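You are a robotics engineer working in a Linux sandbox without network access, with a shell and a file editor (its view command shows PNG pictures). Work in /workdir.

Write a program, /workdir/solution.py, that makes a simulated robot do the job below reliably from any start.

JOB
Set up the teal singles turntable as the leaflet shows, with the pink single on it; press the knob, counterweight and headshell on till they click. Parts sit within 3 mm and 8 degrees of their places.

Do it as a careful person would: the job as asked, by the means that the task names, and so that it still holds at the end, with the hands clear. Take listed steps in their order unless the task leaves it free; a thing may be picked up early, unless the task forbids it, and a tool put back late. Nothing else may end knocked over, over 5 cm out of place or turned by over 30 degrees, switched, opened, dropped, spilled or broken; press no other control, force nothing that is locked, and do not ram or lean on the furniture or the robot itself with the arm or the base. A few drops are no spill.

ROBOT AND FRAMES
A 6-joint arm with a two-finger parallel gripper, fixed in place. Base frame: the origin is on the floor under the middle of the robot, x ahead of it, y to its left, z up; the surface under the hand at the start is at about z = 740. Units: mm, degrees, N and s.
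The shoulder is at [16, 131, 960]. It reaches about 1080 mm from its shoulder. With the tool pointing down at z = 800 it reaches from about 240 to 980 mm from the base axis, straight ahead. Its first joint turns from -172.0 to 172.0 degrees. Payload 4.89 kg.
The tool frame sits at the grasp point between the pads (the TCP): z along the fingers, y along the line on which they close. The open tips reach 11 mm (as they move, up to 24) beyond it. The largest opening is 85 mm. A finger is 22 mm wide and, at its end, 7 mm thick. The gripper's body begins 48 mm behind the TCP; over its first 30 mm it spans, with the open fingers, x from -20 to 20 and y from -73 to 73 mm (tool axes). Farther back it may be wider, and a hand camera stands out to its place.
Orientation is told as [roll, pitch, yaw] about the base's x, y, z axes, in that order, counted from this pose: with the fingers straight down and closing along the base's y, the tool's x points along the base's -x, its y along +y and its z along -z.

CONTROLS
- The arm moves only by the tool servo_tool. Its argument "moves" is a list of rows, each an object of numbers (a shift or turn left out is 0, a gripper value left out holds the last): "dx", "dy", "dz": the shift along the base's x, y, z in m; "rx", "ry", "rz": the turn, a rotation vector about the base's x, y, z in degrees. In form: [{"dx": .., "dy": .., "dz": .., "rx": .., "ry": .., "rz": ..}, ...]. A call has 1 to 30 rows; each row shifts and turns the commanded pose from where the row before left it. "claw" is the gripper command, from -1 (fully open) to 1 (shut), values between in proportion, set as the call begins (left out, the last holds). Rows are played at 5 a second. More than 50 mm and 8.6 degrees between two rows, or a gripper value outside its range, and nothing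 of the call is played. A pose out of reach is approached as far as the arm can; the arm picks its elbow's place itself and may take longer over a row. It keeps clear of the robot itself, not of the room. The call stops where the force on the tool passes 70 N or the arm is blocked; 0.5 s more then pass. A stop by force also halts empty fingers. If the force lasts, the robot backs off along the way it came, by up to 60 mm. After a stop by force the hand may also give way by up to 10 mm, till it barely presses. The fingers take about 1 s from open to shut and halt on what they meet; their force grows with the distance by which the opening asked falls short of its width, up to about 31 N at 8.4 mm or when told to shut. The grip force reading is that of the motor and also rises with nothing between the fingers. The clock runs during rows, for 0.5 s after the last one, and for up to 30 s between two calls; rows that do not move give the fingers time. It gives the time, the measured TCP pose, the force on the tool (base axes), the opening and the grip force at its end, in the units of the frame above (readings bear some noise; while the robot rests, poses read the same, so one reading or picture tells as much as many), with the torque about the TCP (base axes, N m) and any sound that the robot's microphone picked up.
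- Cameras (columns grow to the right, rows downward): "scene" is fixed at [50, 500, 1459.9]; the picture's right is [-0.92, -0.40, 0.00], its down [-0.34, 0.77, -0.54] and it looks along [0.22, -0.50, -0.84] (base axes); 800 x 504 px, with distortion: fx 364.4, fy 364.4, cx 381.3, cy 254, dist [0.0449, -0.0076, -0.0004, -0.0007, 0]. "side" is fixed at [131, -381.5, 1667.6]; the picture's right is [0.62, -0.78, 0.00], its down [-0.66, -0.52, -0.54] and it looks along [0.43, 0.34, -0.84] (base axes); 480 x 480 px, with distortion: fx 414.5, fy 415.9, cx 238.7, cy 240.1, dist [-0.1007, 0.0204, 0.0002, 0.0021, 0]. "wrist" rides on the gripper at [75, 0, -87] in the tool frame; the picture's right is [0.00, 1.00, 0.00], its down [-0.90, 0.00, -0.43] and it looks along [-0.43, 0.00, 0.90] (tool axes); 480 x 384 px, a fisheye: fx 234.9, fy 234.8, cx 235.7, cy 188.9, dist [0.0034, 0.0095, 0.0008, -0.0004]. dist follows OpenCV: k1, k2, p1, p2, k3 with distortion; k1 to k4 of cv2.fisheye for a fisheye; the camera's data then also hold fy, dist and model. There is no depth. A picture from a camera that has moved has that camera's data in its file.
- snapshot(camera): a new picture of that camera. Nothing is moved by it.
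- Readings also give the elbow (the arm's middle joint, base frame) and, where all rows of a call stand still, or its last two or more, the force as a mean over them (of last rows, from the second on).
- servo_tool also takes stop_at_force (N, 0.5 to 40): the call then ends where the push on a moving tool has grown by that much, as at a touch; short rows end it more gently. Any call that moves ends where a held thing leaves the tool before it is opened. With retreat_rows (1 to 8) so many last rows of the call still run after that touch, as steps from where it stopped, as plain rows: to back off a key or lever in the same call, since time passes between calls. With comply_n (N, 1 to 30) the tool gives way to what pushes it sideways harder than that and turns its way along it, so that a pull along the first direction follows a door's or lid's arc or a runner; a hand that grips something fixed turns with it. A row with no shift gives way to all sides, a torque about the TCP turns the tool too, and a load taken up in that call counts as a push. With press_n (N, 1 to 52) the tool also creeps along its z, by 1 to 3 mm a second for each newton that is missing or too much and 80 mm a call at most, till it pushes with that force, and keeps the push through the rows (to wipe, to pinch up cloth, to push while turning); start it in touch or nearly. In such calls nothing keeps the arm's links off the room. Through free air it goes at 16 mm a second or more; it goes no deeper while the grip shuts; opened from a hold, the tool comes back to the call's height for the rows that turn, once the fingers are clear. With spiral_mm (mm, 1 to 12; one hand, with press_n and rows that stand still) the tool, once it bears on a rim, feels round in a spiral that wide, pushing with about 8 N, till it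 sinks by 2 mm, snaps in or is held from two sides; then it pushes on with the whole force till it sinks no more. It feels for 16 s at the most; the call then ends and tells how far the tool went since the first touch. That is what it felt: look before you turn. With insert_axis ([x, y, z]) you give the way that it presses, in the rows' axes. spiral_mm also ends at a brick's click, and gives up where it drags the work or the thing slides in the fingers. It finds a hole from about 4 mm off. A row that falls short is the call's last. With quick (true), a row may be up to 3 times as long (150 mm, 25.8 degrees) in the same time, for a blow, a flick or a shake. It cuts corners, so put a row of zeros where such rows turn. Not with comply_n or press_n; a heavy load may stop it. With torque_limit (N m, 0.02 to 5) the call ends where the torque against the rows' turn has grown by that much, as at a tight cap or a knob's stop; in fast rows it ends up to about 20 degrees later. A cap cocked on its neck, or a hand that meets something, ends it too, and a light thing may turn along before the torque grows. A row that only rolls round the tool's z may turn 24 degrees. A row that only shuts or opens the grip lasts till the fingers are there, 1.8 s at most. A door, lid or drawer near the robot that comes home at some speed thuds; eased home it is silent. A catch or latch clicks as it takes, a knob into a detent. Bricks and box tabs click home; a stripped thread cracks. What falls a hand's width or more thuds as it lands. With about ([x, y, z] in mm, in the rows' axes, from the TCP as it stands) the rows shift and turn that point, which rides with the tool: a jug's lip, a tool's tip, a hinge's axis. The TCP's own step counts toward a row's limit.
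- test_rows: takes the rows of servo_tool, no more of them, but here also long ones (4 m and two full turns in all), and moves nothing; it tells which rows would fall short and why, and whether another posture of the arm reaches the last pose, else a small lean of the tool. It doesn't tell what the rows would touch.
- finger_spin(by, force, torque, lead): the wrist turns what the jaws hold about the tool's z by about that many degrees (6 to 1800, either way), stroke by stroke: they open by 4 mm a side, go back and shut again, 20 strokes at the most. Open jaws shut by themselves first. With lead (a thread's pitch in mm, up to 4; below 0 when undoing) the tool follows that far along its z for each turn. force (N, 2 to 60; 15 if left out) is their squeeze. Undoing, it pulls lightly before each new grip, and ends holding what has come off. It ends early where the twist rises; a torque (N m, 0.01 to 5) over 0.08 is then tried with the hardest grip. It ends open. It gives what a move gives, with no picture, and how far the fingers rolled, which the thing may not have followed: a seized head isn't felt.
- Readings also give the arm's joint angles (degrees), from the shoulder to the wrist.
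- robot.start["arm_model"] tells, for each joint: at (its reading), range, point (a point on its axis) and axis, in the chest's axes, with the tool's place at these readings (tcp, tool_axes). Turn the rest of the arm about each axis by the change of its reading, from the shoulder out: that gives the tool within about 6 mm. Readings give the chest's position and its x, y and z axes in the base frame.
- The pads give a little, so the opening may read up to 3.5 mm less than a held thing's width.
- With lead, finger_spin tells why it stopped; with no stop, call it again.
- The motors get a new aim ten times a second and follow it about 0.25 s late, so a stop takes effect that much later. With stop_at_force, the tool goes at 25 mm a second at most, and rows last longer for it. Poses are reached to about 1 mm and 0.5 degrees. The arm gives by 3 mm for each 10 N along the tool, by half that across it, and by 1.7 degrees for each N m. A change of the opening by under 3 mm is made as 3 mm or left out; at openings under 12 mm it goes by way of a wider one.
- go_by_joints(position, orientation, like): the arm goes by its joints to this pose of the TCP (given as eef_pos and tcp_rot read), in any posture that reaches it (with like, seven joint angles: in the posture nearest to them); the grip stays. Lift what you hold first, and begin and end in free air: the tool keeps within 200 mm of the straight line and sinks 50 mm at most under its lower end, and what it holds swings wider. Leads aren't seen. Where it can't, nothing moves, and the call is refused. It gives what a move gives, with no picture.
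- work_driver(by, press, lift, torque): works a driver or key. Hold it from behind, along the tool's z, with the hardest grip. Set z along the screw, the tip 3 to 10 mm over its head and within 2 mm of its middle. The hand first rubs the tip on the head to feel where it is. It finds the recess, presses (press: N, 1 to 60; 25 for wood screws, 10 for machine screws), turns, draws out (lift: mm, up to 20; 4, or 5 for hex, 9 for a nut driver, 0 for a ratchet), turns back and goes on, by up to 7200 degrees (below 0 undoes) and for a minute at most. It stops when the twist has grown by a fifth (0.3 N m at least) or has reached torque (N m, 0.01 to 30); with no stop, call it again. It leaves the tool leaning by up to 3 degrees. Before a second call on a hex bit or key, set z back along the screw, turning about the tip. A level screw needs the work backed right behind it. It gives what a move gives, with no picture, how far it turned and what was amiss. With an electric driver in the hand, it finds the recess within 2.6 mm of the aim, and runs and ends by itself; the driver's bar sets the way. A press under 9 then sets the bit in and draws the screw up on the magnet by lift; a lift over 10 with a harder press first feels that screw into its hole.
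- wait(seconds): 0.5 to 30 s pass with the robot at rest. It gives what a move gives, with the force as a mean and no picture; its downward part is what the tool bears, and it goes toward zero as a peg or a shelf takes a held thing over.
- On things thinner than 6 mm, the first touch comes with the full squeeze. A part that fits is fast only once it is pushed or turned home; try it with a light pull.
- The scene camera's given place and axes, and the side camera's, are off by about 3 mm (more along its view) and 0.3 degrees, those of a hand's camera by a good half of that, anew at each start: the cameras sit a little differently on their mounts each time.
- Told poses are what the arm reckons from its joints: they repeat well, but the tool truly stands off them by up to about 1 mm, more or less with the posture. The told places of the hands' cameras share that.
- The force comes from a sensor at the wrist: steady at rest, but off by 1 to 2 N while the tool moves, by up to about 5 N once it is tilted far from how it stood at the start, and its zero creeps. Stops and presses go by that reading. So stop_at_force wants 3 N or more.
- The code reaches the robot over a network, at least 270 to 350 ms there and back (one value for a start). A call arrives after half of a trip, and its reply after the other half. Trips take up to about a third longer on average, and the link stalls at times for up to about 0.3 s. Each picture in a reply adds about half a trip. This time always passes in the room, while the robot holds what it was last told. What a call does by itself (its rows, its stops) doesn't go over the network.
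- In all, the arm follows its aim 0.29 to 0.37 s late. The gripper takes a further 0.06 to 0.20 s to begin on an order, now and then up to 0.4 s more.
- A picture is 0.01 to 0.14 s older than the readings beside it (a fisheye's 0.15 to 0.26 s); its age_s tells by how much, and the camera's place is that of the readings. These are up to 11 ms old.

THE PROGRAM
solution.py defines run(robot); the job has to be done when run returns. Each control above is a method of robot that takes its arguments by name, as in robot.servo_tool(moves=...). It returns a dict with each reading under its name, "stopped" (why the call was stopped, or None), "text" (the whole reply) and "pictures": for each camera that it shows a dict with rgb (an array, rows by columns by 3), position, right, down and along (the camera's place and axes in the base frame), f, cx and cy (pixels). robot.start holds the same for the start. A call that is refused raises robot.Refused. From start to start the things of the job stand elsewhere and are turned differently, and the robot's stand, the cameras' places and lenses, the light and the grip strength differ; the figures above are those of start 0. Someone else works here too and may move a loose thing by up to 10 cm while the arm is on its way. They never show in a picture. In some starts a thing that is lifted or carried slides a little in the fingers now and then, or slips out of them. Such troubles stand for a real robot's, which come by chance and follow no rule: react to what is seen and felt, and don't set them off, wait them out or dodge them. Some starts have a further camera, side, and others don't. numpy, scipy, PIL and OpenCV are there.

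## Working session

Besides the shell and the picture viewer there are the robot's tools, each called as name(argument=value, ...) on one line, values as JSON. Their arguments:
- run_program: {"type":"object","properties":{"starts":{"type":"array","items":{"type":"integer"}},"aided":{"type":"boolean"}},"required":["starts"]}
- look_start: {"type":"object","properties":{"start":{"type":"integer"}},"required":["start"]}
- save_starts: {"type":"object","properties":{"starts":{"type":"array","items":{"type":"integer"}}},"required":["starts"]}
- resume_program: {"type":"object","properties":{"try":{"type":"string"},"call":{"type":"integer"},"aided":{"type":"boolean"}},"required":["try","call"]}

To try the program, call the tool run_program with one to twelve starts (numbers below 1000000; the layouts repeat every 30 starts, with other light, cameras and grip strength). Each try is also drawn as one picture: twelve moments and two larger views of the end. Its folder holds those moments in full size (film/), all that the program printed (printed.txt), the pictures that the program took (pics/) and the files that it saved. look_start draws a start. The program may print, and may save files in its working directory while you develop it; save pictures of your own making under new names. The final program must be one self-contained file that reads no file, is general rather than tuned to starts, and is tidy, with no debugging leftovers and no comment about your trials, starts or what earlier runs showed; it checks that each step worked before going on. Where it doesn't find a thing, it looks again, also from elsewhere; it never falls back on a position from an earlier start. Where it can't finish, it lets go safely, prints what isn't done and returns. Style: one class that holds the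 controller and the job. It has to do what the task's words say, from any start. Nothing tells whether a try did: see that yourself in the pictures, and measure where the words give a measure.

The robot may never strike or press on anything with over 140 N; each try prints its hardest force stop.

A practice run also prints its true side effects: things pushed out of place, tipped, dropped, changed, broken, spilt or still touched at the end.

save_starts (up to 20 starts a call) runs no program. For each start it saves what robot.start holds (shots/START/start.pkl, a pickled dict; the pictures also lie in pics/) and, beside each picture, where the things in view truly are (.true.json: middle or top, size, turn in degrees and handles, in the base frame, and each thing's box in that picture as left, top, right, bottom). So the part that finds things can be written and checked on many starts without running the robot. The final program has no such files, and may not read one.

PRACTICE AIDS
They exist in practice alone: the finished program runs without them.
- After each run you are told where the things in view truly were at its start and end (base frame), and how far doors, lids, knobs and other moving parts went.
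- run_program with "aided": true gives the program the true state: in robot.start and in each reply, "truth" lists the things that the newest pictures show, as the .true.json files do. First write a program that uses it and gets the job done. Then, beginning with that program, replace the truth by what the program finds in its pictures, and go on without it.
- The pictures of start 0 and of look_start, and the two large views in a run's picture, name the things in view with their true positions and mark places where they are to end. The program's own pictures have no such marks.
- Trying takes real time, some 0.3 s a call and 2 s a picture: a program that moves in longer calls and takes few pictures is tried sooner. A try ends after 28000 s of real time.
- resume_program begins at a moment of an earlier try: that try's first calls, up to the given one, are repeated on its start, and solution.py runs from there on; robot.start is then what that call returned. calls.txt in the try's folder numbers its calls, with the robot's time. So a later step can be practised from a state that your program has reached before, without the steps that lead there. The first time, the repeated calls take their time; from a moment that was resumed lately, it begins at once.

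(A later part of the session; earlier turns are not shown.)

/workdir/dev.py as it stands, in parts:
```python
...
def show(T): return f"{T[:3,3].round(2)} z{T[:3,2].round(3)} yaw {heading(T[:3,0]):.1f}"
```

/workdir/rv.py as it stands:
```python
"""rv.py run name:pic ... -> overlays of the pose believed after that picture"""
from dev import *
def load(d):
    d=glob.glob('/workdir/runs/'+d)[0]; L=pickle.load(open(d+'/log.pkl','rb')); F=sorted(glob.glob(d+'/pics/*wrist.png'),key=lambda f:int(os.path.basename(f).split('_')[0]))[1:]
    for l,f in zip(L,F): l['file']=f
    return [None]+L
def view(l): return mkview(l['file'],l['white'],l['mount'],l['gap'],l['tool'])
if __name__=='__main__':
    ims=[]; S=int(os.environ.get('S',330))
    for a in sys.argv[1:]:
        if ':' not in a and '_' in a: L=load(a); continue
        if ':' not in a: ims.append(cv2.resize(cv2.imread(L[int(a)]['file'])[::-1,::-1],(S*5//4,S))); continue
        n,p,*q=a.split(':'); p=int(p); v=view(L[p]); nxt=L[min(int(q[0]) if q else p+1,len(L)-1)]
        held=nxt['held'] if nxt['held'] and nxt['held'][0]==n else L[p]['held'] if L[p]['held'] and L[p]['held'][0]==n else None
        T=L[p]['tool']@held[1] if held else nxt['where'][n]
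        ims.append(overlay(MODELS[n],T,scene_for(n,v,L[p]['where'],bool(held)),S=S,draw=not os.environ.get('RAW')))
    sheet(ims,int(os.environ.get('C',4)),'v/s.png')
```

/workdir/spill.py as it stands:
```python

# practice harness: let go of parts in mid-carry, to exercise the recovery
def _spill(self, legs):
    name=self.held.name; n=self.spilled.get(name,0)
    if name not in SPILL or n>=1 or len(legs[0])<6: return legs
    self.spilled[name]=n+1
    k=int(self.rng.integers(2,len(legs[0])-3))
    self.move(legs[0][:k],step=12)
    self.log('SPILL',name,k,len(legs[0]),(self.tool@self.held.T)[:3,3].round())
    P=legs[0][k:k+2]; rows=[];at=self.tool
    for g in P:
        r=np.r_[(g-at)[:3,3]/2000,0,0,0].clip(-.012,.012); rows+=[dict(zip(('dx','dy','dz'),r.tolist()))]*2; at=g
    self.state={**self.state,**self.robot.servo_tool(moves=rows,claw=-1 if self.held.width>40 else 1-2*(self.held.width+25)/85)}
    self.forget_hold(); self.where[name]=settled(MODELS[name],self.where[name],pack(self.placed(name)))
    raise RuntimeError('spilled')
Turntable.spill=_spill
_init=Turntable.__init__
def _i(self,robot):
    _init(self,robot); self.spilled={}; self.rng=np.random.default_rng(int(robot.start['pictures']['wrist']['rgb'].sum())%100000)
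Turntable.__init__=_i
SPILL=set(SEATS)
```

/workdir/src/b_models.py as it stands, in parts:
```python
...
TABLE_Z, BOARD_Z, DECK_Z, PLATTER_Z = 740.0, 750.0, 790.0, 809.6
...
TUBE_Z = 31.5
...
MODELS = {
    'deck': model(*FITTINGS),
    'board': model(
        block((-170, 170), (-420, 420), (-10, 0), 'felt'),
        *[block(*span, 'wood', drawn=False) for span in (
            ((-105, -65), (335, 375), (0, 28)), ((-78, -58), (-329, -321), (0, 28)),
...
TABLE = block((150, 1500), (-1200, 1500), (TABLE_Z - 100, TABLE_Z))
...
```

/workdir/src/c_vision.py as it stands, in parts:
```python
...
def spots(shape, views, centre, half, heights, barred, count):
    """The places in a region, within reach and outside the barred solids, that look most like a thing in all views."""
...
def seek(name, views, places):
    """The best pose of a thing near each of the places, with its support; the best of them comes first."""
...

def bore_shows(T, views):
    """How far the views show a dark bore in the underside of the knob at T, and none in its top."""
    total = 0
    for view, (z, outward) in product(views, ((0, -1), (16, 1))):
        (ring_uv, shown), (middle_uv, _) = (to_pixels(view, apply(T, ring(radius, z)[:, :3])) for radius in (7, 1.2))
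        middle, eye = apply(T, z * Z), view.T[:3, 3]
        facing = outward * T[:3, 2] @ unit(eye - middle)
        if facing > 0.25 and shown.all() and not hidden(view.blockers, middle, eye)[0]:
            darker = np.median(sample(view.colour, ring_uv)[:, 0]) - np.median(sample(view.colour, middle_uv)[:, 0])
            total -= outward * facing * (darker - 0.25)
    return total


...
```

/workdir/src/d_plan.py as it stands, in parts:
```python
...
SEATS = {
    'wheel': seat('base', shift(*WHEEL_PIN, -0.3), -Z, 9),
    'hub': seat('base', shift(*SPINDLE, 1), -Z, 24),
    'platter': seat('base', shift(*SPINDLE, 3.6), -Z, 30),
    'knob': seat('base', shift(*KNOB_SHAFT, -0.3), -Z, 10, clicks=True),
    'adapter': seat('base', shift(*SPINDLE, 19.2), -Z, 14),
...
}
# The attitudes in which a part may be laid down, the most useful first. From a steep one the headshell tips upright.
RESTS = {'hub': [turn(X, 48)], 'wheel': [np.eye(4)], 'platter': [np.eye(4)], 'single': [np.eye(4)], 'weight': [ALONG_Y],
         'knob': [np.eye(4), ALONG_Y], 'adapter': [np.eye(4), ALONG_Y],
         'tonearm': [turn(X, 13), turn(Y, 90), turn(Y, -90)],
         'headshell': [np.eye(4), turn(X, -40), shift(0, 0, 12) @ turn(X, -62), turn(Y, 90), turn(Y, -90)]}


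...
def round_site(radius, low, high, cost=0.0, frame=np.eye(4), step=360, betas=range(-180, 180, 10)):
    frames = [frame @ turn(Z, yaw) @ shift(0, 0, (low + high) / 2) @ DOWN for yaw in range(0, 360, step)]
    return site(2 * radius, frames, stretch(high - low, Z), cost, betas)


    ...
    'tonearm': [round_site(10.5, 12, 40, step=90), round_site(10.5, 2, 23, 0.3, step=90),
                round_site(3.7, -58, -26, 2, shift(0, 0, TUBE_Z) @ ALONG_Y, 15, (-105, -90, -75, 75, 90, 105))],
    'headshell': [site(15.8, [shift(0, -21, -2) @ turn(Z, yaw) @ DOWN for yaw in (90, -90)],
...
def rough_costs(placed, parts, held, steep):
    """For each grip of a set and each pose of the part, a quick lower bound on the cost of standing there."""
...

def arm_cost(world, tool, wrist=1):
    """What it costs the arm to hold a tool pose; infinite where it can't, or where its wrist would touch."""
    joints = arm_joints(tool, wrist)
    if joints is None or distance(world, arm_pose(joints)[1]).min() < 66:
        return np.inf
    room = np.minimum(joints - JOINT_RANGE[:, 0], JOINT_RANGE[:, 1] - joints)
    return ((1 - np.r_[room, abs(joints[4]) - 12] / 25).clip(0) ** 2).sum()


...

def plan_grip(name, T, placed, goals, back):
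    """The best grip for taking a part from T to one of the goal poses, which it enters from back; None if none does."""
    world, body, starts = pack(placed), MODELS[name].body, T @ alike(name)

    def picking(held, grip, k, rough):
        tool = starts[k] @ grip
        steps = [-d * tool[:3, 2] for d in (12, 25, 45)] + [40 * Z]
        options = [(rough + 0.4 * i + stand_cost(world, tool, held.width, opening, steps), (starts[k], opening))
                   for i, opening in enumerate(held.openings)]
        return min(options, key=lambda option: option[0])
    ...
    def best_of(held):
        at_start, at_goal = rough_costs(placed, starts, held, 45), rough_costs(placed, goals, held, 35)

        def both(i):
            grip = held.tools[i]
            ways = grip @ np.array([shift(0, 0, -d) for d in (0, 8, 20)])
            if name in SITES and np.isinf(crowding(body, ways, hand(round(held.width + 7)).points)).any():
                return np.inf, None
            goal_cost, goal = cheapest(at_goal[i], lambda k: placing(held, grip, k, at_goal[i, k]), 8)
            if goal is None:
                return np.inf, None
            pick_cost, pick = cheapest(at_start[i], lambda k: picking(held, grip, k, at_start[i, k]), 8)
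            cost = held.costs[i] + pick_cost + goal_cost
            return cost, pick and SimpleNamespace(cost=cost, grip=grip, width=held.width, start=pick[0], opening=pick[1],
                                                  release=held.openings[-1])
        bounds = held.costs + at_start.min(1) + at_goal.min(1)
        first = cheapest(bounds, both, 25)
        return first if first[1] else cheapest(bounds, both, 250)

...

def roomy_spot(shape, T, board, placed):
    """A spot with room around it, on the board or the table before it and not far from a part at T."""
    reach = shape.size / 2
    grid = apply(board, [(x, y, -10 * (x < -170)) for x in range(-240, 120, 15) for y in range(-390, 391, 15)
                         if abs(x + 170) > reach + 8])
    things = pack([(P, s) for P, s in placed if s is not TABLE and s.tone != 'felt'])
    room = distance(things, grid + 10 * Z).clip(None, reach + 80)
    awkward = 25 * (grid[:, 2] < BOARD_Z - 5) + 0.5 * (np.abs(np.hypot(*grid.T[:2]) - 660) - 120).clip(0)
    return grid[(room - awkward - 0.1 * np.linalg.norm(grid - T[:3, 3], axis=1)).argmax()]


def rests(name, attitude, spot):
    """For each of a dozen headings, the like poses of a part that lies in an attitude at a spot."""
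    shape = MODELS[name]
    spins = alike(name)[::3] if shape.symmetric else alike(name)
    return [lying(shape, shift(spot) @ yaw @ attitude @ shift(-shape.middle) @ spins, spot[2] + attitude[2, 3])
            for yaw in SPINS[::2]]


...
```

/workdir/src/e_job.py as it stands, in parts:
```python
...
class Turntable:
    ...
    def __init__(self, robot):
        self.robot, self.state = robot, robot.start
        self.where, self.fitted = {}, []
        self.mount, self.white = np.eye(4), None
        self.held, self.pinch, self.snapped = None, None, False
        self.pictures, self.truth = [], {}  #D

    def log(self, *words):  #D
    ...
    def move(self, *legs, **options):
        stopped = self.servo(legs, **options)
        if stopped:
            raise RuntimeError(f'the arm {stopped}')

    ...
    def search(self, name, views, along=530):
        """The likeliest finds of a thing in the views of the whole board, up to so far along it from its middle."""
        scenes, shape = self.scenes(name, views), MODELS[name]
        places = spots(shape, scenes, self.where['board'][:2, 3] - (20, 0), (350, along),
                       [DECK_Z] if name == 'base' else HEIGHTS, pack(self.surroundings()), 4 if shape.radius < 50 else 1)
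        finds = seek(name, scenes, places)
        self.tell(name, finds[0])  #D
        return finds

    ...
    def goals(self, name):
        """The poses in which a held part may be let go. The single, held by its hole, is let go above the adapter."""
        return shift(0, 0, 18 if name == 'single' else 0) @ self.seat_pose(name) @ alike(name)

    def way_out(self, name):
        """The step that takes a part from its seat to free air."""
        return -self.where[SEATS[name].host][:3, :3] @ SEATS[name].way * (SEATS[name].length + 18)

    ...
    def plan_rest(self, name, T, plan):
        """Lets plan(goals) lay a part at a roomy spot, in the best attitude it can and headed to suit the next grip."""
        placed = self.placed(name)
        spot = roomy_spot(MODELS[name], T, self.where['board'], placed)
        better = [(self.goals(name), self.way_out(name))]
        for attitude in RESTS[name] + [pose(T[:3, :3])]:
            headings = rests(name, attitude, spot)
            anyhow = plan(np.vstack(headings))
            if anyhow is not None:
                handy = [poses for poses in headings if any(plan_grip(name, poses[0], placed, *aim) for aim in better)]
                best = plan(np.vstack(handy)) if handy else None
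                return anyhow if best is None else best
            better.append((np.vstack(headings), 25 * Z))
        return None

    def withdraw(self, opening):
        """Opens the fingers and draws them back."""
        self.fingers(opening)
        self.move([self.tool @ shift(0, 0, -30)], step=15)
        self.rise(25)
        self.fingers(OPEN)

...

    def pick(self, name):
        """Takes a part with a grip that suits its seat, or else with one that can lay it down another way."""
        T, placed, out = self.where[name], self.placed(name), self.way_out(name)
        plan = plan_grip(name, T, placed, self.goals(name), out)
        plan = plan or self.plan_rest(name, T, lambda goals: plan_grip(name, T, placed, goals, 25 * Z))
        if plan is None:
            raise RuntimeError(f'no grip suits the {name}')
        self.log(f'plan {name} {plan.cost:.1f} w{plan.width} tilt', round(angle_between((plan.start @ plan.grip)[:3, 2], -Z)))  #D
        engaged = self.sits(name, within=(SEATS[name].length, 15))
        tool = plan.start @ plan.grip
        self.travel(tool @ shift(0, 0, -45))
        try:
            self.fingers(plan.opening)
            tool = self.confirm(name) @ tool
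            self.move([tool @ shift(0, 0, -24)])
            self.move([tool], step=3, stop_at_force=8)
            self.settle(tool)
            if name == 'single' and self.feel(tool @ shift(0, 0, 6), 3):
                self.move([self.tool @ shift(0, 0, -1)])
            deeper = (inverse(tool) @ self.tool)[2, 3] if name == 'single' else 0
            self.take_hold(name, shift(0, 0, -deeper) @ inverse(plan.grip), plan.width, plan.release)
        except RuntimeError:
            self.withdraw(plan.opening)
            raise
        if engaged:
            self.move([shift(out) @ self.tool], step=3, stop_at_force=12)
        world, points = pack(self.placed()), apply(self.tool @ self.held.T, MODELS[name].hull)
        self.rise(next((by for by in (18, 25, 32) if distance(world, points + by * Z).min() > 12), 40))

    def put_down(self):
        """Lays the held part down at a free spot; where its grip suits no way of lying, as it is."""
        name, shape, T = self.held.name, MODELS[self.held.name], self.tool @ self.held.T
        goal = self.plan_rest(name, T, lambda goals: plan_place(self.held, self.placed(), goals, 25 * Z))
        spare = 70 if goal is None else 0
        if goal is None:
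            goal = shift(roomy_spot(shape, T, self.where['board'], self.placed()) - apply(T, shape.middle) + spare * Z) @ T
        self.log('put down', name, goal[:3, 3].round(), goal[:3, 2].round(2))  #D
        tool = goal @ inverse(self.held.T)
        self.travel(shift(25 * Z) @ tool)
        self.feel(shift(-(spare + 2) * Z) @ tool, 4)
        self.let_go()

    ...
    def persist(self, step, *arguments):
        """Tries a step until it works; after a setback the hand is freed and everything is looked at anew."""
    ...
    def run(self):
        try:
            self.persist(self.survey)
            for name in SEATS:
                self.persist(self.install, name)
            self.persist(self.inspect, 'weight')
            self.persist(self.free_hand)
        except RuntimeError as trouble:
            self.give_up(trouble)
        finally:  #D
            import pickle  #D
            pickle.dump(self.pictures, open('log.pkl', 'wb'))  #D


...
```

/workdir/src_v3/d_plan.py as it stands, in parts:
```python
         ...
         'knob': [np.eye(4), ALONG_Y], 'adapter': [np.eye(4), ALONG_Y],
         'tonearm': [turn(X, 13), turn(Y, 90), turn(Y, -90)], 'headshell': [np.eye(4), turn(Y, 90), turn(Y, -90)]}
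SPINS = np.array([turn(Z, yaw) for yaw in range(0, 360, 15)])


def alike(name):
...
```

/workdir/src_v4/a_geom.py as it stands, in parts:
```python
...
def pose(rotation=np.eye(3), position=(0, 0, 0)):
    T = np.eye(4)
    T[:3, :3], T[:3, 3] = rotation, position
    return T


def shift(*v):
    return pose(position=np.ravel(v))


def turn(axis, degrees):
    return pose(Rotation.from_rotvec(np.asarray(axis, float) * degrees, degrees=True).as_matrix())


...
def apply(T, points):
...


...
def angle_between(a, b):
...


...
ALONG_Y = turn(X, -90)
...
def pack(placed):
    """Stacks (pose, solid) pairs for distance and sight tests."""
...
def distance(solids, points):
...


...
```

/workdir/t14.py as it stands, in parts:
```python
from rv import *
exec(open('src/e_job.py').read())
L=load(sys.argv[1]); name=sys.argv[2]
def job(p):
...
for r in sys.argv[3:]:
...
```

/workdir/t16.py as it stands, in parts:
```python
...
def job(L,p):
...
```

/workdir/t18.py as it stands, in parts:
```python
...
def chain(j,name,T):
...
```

```bash
cd /workdir && cat > t23.py <<'E'
from t16 import *
L=load('020_start120'); name='tonearm'; j=job(L,146); T=j.where[name]; print(show(T), T[:3,1].round(2), show(j.where['board']), show(j.where['base']))
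placed=j.placed(name)
spot=roomy_spot(MODELS[name],T,j.where['board'],placed); print(spot)
aims=[(j.goals(name),j.way_out(name))]+[(np.vstack(rests(name,a,spot)),25*Z) for a in RESTS[name]]
def c(p): return '  -  ' if p is None else f'{p.cost:.1f}/{angle_between((p.start@p.grip)[:3,2],-Z):.0f}'
print('now',[c(plan_grip(name,T,placed,*a)) for a in aims])
for k,a in enumerate(RESTS[name]):
    for poses in rests(name,a,spot):
        P=poses[0]; print(k,P[:3,2].round(2),[c(plan_grip(name,P,placed,*a)) for a in aims[:2]])
E
python t23.py; python rv.py 020_start120 143 144 145 020_start94 182 183 184
```

```text
[738.44 332.73 760.77] z[-0.86 -0.51  0.01] yaw -51.0 [-0.51  0.86  0.05] [709.62  49.91 749.75] z[0. 0. 1.] yaw 0.0 [717.63  38.29 790.58] z[ 0. -0.  1.] yaw -4.9
[739.6  289.92 749.7 ]
now ['  -  ', '  -  ', '  -  ', '0.9/3']
0 [ 0.   -0.22  0.97] ['0.6/13', '0.4/3']
0 [ 0.11 -0.19  0.97] ['0.7/13', '0.4/3']
0 [ 0.19 -0.11  0.97] ['0.6/13', '0.4/3']
0 [ 0.22 -0.    0.97] ['0.6/13', '0.3/3']
0 [0.19 0.11 0.97] ['0.6/13', '0.3/3']
0 [0.11 0.19 0.97] ['0.6/13', '0.3/3']
0 [0.   0.22 0.97] ['0.6/13', '0.4/3']
0 [-0.11  0.19  0.97] ['0.6/13', '0.4/3']
0 [-0.19  0.11  0.97] ['0.5/13', '0.4/3']
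0 [-0.22  0.    0.97] ['0.5/13', '0.3/3']
0 [-0.19 -0.11  0.97] ['0.5/13', '0.3/3']
0 [-0.11 -0.19  0.97] ['0.5/13', '0.3/3']
1 [1. 0. 0.] ['7.4/30', '7.4/30']
1 [0.87 0.5  0.  ] ['7.9/30', '7.8/30']
1 [0.5  0.87 0.  ] ['7.4/30', '7.2/30']
1 [0. 1. 0.] ['5.5/50', '7.2/30']
1 [-0.5   0.87  0.  ] ['5.6/50', '7.2/30']
1 [-0.87  0.5   0.  ] ['5.6/50', '7.2/30']
1 [-1.  0.  0.] ['7.4/30', '7.3/30']
1 [-0.87 -0.5   0.  ] ['6.3/50', '7.3/30']
1 [-0.5  -0.87  0.  ] ['5.7/50', '7.3/30']
1 [-0. -1.  0.] ['5.6/50', '7.2/30']
1 [ 0.5  -0.87  0.  ] ['5.5/50', '7.2/30']
1 [ 0.87 -0.5   0.  ] ['7.3/30', '7.2/30']
2 [-1.  0.  0.] ['  -  ', '7.4/30']
2 [-0.87 -0.5   0.  ] ['  -  ', '7.4/30']
2 [-0.5  -0.87  0.  ] ['  -  ', '7.3/30']
2 [-0. -1.  0.] ['  -  ', '7.3/30']
2 [ 0.5  -0.87  0.  ] ['  -  ', '7.3/30']
2 [ 0.87 -0.5   0.  ] ['  -  ', '7.3/30']
2 [ 1. -0.  0.] ['  -  ', '7.5/30']
2 [0.87 0.5  0.  ] ['  -  ', '7.8/30']
2 [0.5  0.87 0.  ] ['  -  ', '7.4/30']
2 [0. 1. 0.] ['  -  ', '7.4/30']
2 [-0.5   0.87  0.  ] ['  -  ', '7.4/30']
2 [-0.87  0.5   0.  ] ['  -  ', '7.4/30']
```

View /workdir/v/s.png

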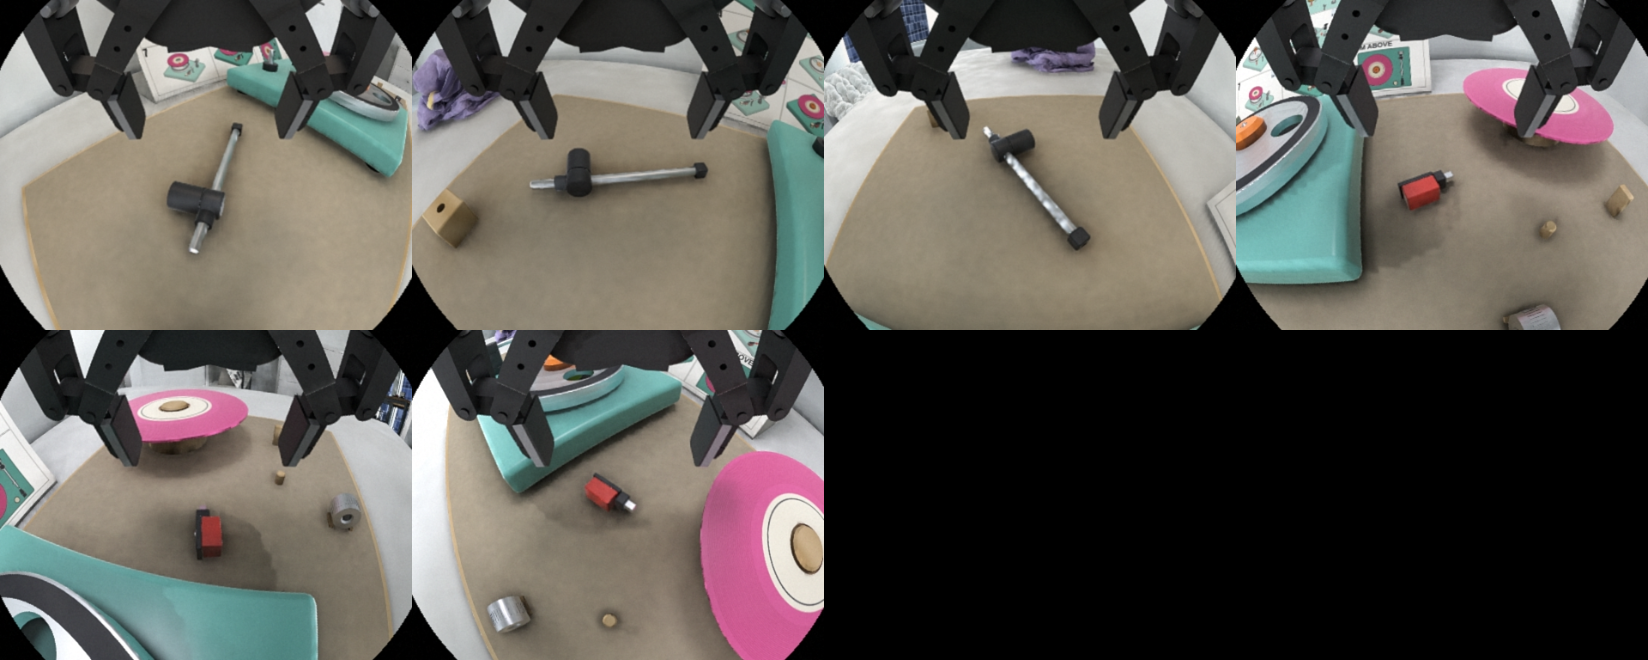

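```bash
cd /workdir && python - <<'E'
p='src/d_plan.py'; s=open(p).read()
s=s.replace("round_site(3.7, -58, -26, 2, shift(0, 0, TUBE_Z) @ ALONG_Y, 15, (-105, -90, -75, 75, 90, 105))]","round_site(3.7, -48, -16, 2, shift(0, 0, TUBE_Z) @ ALONG_Y, 6, (-105, -90, -75, 75, 90, 105))]")
s=s.replace('''def arm_cost(world''','''def like_any(tools, others):
    """Which tool poses set the fingers much as one of the others does."""
    like = np.zeros(tools.shape[:-2], bool)
    for T in others:
        turned_alike = np.abs(tools[..., :3, 1] @ T[:3, 1]) * (tools[..., :3, 2] @ T[:3, 2]) > 0.92
        like |= turned_alike & (np.linalg.norm((tools - T)[..., :3, 3], axis=-1) < 20)
    return like


def arm_cost(world''')
s=s.replace('''def plan_grip(name, T, placed, goals, back):
    """The best grip for taking a part from T to one of the goal poses, which it enters from back; None if none does."""''','''def plan_grip(name, T, placed, goals, back, failed=()):
    """The best grip for taking a part from T to one of the goal poses, which it enters from back; None if none does.

    The fingers are not set again as they were in one of the failed tool poses.
    """''')
s=s.replace('''rough_costs(placed, goals, held, 35)
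''','''rough_costs(placed, goals, held, 35)
        at_start[like_any(starts[None] @ held.tools[:, None], failed)] = np.inf
''')
a=s.index("def roomy_spot"); b=s.index("def rests")
s=s[:a]+'''def roomy_spot(shape, T, board, placed, used):
    """A spot with room around it, on the board or the table before it, near a part at T and away from used spots."""
    reach = shape.size / 2
    grid = apply(board, [(x, y, -10 * (x < -170)) for x in range(-240, 120, 15) for y in range(-390, 391, 15)
                         if abs(x + 170) > reach + 8])
    things = pack([(P, s) for P, s in placed if s is not TABLE and s.tone != 'felt'])
    room = distance(things, grid + 10 * Z).clip(None, reach + 120)
    awkward = 25 * (grid[:, 2] < BOARD_Z - 5) + 0.5 * (np.abs(np.hypot(*grid.T[:2]) - 660) - 120).clip(0)
    awkward += sum(0.3 * (100 - np.linalg.norm(grid - spot, axis=1)).clip(0) for spot in used)
    return grid[(room - awkward - 0.06 * np.linalg.norm(grid - T[:3, 3], axis=1)).argmax()]


'''+s[b:]
open(p,'w').write(s)

p='src/c_vision.py'; s=open(p).read()
s=s.replace('''def bore_shows''','''def at_rest(name, T, solids):
    """Whether a loose part is likely to lie so: it touches something and, if it is a plain round one, isn't aslant."""
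    aslant = name in ('wheel', 'knob', 'adapter', 'weight') and 15 < angle_between(T[:3, 2], Z) % 90 < 75
    return not aslant and distance(solids, apply(T, MODELS[name].skin[:, :3])).min() < 6


def bore_shows''')
open(p,'w').write(s)

p='src/e_job.py'; s=open(p).read()
s=s.replace('''        finds = seek(name, scenes, places)
''','''        world = pack(self.placed(name))
        finds = sorted(seek(name, scenes, places),
                       key=lambda found: -found.score if at_rest(name, found.T, world) else -min(found.score, found.score / 3))
''')
s=s.replace('''        self.held, self.pinch, self.snapped = None, None, False
''','''        self.held, self.pinch, self.snapped = None, None, False
        self.failed_grips, self.used_spots = [], []
''')
s=s.replace('''        spot = roomy_spot(MODELS[name], T, self.where['board'], placed)
''','''        spot = roomy_spot(MODELS[name], T, self.where['board'], placed, self.used_spots)
''')
s=s.replace('''    def pick(self, name):
        """Takes a part with a grip that suits its seat, or else with one that can lay it down another way."""
        T, placed, out = self.where[name], self.placed(name), self.way_out(name)
        plan = plan_grip(name, T, placed, self.goals(name), out)
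        plan = plan or self.plan_rest(name, T, lambda goals: plan_grip(name, T, placed, goals, 25 * Z))
        if plan is None:
            raise RuntimeError(f'no grip suits the {name}')
''','''    def choose_grip(self, name, failed):
        """A grip that suits a part's seat, or else one that can lay it down another way; None if there is neither."""
        T, placed = self.where[name], self.placed(name)
        return (plan_grip(name, T, placed, self.goals(name), self.way_out(name), failed)
                or self.plan_rest(name, T, lambda goals: plan_grip(name, T, placed, goals, 25 * Z, failed)))

    def pick(self, name):
        """Takes a part and lifts it clear; a grip that has failed is tried again only where there is no other."""
        plan = self.choose_grip(name, self.failed_grips) or self.failed_grips and self.choose_grip(name, [])
        if not plan:
            raise RuntimeError(f'no grip suits the {name}')
''')
s=s.replace('''        except RuntimeError:
            self.withdraw(plan.opening)
            raise
        if engaged:
            self.move([shift(out) @ self.tool], step=3, stop_at_force=12)''','''        except RuntimeError:
            self.failed_grips.append(tool)
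            self.withdraw(plan.opening)
            raise
        if engaged:
            self.move([shift(self.way_out(name)) @ self.tool], step=3, stop_at_force=12)''')
s=s.replace('''            goal = shift(roomy_spot(shape, T, self.where['board'], self.placed()) - apply(T, shape.middle) + spare * Z) @ T
''','''            spot = roomy_spot(shape, T, self.where['board'], self.placed(), self.used_spots)
            goal = shift(spot - apply(T, shape.middle) + spare * Z) @ T
        self.used_spots.append(apply(goal, shape.middle))
''')
s=s.replace('''            for name in SEATS:
                self.persist(self.install, name)
''','''            for name in SEATS:
                self.failed_grips, self.used_spots = [], []
                self.persist(self.install, name)
''')
open(p,'w').write(s)
E
cat > t23.py <<'E'
from t18 import *
L=load('020_start120'); name='tonearm'; j=job(L,146); t=time.time(); print(chain(j,name,j.where[name]),time.time()-t)
L=load('020_start94'); name='headshell'
for p in (169,173,177,185):
    j=job(L,p); t=time.time(); print(chain(j,name,j.where[name]),time.time()-t)
E
python t23.py; python t14.py 020_start135 weight 2-6
```

```text
['to 13 w7.4 c8.3 t32', 'seat w21.0 c0.6'] 16.704519748687744
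['to 179 w15.8 c1.0 t1', 'to 62 w15.8 c7.3 t61', 'seat w15.8 c1.4'] 63.817317724227905
['to 62 w15.8 c7.5 t60', 'seat w15.8 c1.4'] 39.25536513328552
['to 62 w15.6 c9.4 t30', 'seat w15.8 c0.3'] 42.12575840950012
['to 62 w15.6 c8.0 t30', 'seat w15.8 c0.3'] 67.76856970787048
  weight p0 at [ 674.5 -364.   744.4] tilt 92 s0.8 t0.50 e0.23 1.0/0.20 1.0/0.26 1.0/0.28 0.0/0.00 0.0/0.00 err [ -57.5 -209.   -18.6] tt90
[(array([ 674., -364.,  744.]), np.float64(0.8)), (array([ 731., -154.,  762.]), np.float64(0.8)), (array([867., 336., 768.]), np.float64(1.3)), (array([870., 349., 770.]), np.float64(1.2))] 5.882555723190308
```

```bash
cd /workdir && cat > t24.py <<'E'
from t16 import *
L=load('020_start135'); name='weight'; j=job(L,7); del j.where[name]
f=j.search(name,[view({**L[p],'mount':L[7]['mount'],'white':L[7]['white']}) for p in range(2,7)]); print([(x.T[:3,3].round(),round(x.score,1)) for x in f])
E
python t24.py; for d in runs/01[7-9]* runs/020*; do grep -E "plan headshell|put down headshell|headshell p.* at " $d/log.txt | awk -v d=$d '/plan/{w=$5" "$7} /put down/{p=$0; f=1; next} f&&/ at /{sub(/.*\] \[/,"[",p); match($0,/tilt [0-9]+/); print d,w,p,substr($0,RSTART,RLENGTH); f=0}'; done
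```

```text
  weight p0 at [ 732.9 -153.5  763.3] tilt 95 s0.8 t0.10 e0.31 1.0/0.29 1.0/0.45 1.0/0.29 0.8/0.24 0.0/0.00 err [0.9 1.5 0.3] tt90
[(array([ 733., -153.,  763.]), np.float64(0.8))]
runs/017_start87 w15.8 1 590 put down headshell [488. 253. 751.] tilt 1
runs/020_start110 w42.7 2 [0. 0. 1.] tilt 2
runs/020_start111 w15.8 1 [ 0.   -0.02 -1.  ] tilt 179
runs/020_start111 w15.8 60 [ 0.76 -0.44  0.47] tilt 0
runs/020_start113 w42.7 0 [0.87 0.5  0.  ] tilt 89
runs/020_start113 w42.7 59 [0. 0. 1.] tilt 1
runs/020_start120 w15.6 1 [ 0.5  -0.87  0.  ] tilt 89
runs/020_start120 w42.7 39 [0. 0. 1.] tilt 1
runs/020_start129 w42.7 1 [0. 0. 1.] tilt 1
runs/020_start94 w15.8 1 [ 0.01 -0.01 -1.  ] tilt 180
runs/020_start94 w15.8 60 [ 0.88 -0.    0.47] tilt 89
runs/020_start94 w15.6 30 [ 0.44 -0.76  0.47] tilt 89
runs/020_start94 w15.6 30 [ 0.44 -0.76  0.47] tilt 88
runs/020_start94 w15.6 30 [ 0.44 -0.76  0.47] tilt 89
runs/020_start94 w15.6 30 [ 0.44 -0.76  0.47] tilt 88
runs/020_start94 w15.6 30 [ 0.44 -0.76  0.47] tilt 88
runs/020_start94 w15.6 30 [ 0.44 -0.76  0.47] tilt 89
runs/020_start94 w15.6 30 [ 0.44 -0.76  0.47] tilt 88
runs/020_start94 w15.6 30 [ 0.44 -0.76  0.47] tilt 88
runs/020_start94 w15.6 30 [ 0.44 -0.76  0.47] tilt 90
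runs/020_start94 w15.6 30 [ 0.44 -0.76  0.47] tilt 88
runs/020_start94 w15.6 30 [ 0.44 -0.76  0.47] tilt 88
runs/020_start94 w15.6 30 [ 0.44 -0.76  0.47] tilt 89
runs/020_start94 w15.6 30 [ 0.44 -0.76  0.47] tilt 89
runs/020_start94 w15.6 30 [ 0.44 -0.76  0.47] tilt 90
runs/020_start94 w15.6 0 [-0.5  -0.87  0.  ] tilt 90
runs/020_start94 w15.6 30 [ 0.44 -0.76  0.47] tilt 89
runs/020_start94 w15.6 30 [ 0.44 -0.76  0.47] tilt 89
runs/020_start94 w15.6 30 [ 0.44 -0.76  0.47] tilt 88
runs/020_start94 w15.6 30 [ 0.44 -0.76  0.47] tilt 87
runs/020_start94 w15.6 30 [ 0.44 -0.76  0.47] tilt 89
runs/020_start94 w15.6 30 [ 0.44 -0.76  0.47] tilt 88
runs/020_start94 w15.6 30 [ 0.44 -0.76  0.47] tilt 89
runs/020_start94 w15.6 30 [ 0.44 -0.76  0.47] tilt 90
runs/020_start94 w15.6 0 [-0.5  -0.87  0.  ] tilt 89
runs/020_start94 w15.6 1 [-0.5  -0.87  0.  ] tilt 89
runs/020_start94 w15.6 30 [ 0.44 -0.76  0.47] tilt 88
runs/020_start94 w15.6 29 [ 0.44 -0.76  0.47] tilt 90
runs/020_start94 w15.6 30 [ 0.44 -0.76  0.47] tilt 89
runs/020_start94 w15.6 29 [ 0.44 -0.76  0.47] tilt 89
runs/020_start94 w15.6 30 [ 0.44 -0.76  0.47] tilt 88
runs/020_start94 w15.6 30 [ 0.44 -0.76  0.47] tilt 89
runs/020_start94 w15.6 30 [ 0.44 -0.76  0.47] tilt 88
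runs/020_start94 w15.6 30 [ 0.44 -0.76  0.47] tilt 86
runs/020_start94 w15.6 30 [ 0.44 -0.76  0.47] tilt 90
runs/020_start94 w15.6 30 [ 0.44 -0.76  0.47] tilt 89
runs/020_start94 w15.6 30 [ 0.44 -0.76  0.47] tilt 90
runs/020_start94 w15.6 30 [ 0.44 -0.76  0.47] tilt 89
runs/020_start94 w15.6 30 [ 0.44 -0.76  0.47] tilt 89
runs/020_start94 w15.6 30 [ 0.44 -0.76  0.47] tilt 90
runs/020_start94 w15.6 30 [ 0.44 -0.76  0.47] tilt 87
runs/020_start94 w15.6 30 [ 0.44 -0.76  0.47] tilt 89
runs/020_start94 w15.6 30 [ 0.44 -0.76  0.47] tilt 89
runs/020_start94 w15.6 30 [ 0.44 -0.76  0.47] tilt 89
runs/020_start94 w15.6 30 [ 0.44 -0.76  0.47] tilt 89
runs/020_start94 w15.6 30 [ 0.44 -0.76  0.47] tilt 88
runs/020_start94 w15.6 29 [ 0.44 -0.76  0.47] tilt 88
runs/020_start94 w15.6 30 [ 0.44 -0.76  0.47] tilt 87
runs/020_start94 w15.6 29 [ 0.44 -0.76  0.47] tilt 89
runs/020_start94 w15.6 30 [ 0.44 -0.76  0.47] tilt 89
runs/020_start94 w15.6 30 [ 0.44 -0.76  0.47] tilt 87
runs/020_start97 w15.6 0 [-0. -1.  0.] tilt 89
runs/020_start97 w42.7 59 [0. 0. 1.] tilt 1
```

```bash
cd /workdir && python - <<'E'
p='src/d_plan.py'; s=open(p).read()
s=s.replace('''# The attitudes in which a part may be laid down, the most useful first. From a steep one the headshell tips upright.
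''','''# The attitudes in which a part may be laid down, the most useful first.
''')
s=s.replace('''         'tonearm': [turn(X, 13), turn(Y, 90), turn(Y, -90)],
         'headshell': [np.eye(4), turn(X, -40), shift(0, 0, 12) @ turn(X, -62), turn(Y, 90), turn(Y, -90)]}
''','''         'tonearm': [turn(X, 13), turn(Y, 90), turn(Y, -90)], 'headshell': [np.eye(4), turn(Y, 90), turn(Y, -90)]}
# A headshell on its back is stood on end, from where it tips upright or onto its side.
ON_END = [turn(X, -40), shift(0, 0, 12) @ turn(X, -62)]
''')
open(p,'w').write(s)
p='src/e_job.py'; s=open(p).read()
s=s.replace('''        for attitude in RESTS[name] + [pose(T[:3, :3])]:
''','''        on_end = ON_END if name == 'headshell' and T[2, 2] < -0.5 else []
        for attitude in RESTS[name][:1] + on_end + RESTS[name][1:] + [pose(T[:3, :3])]:
''')
open(p,'w').write(s)
E
cat > t23.py <<'E'
from t18 import *
L=load('020_start94'); name='headshell'
for p in map(int,sys.argv[1:]):
    j=job(L,p); t=time.time(); print(chain(j,name,j.where[name]),time.time()-t)
E
python t23.py 177 & python t23.py 185; wait
```

```text
['to 90 w42.7 c2.5 t2', 'to 0 w42.7 c7.4 t60', 'seat w15.8 c0.4'] 34.4503128528595
['to 90 w42.7 c2.6 t1', 'to 0 w42.7 c7.4 t60', 'seat w15.8 c0.4'] 34.668368101119995
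```

```bash
cd /workdir && python build.py
```

```text
1909 lines
```

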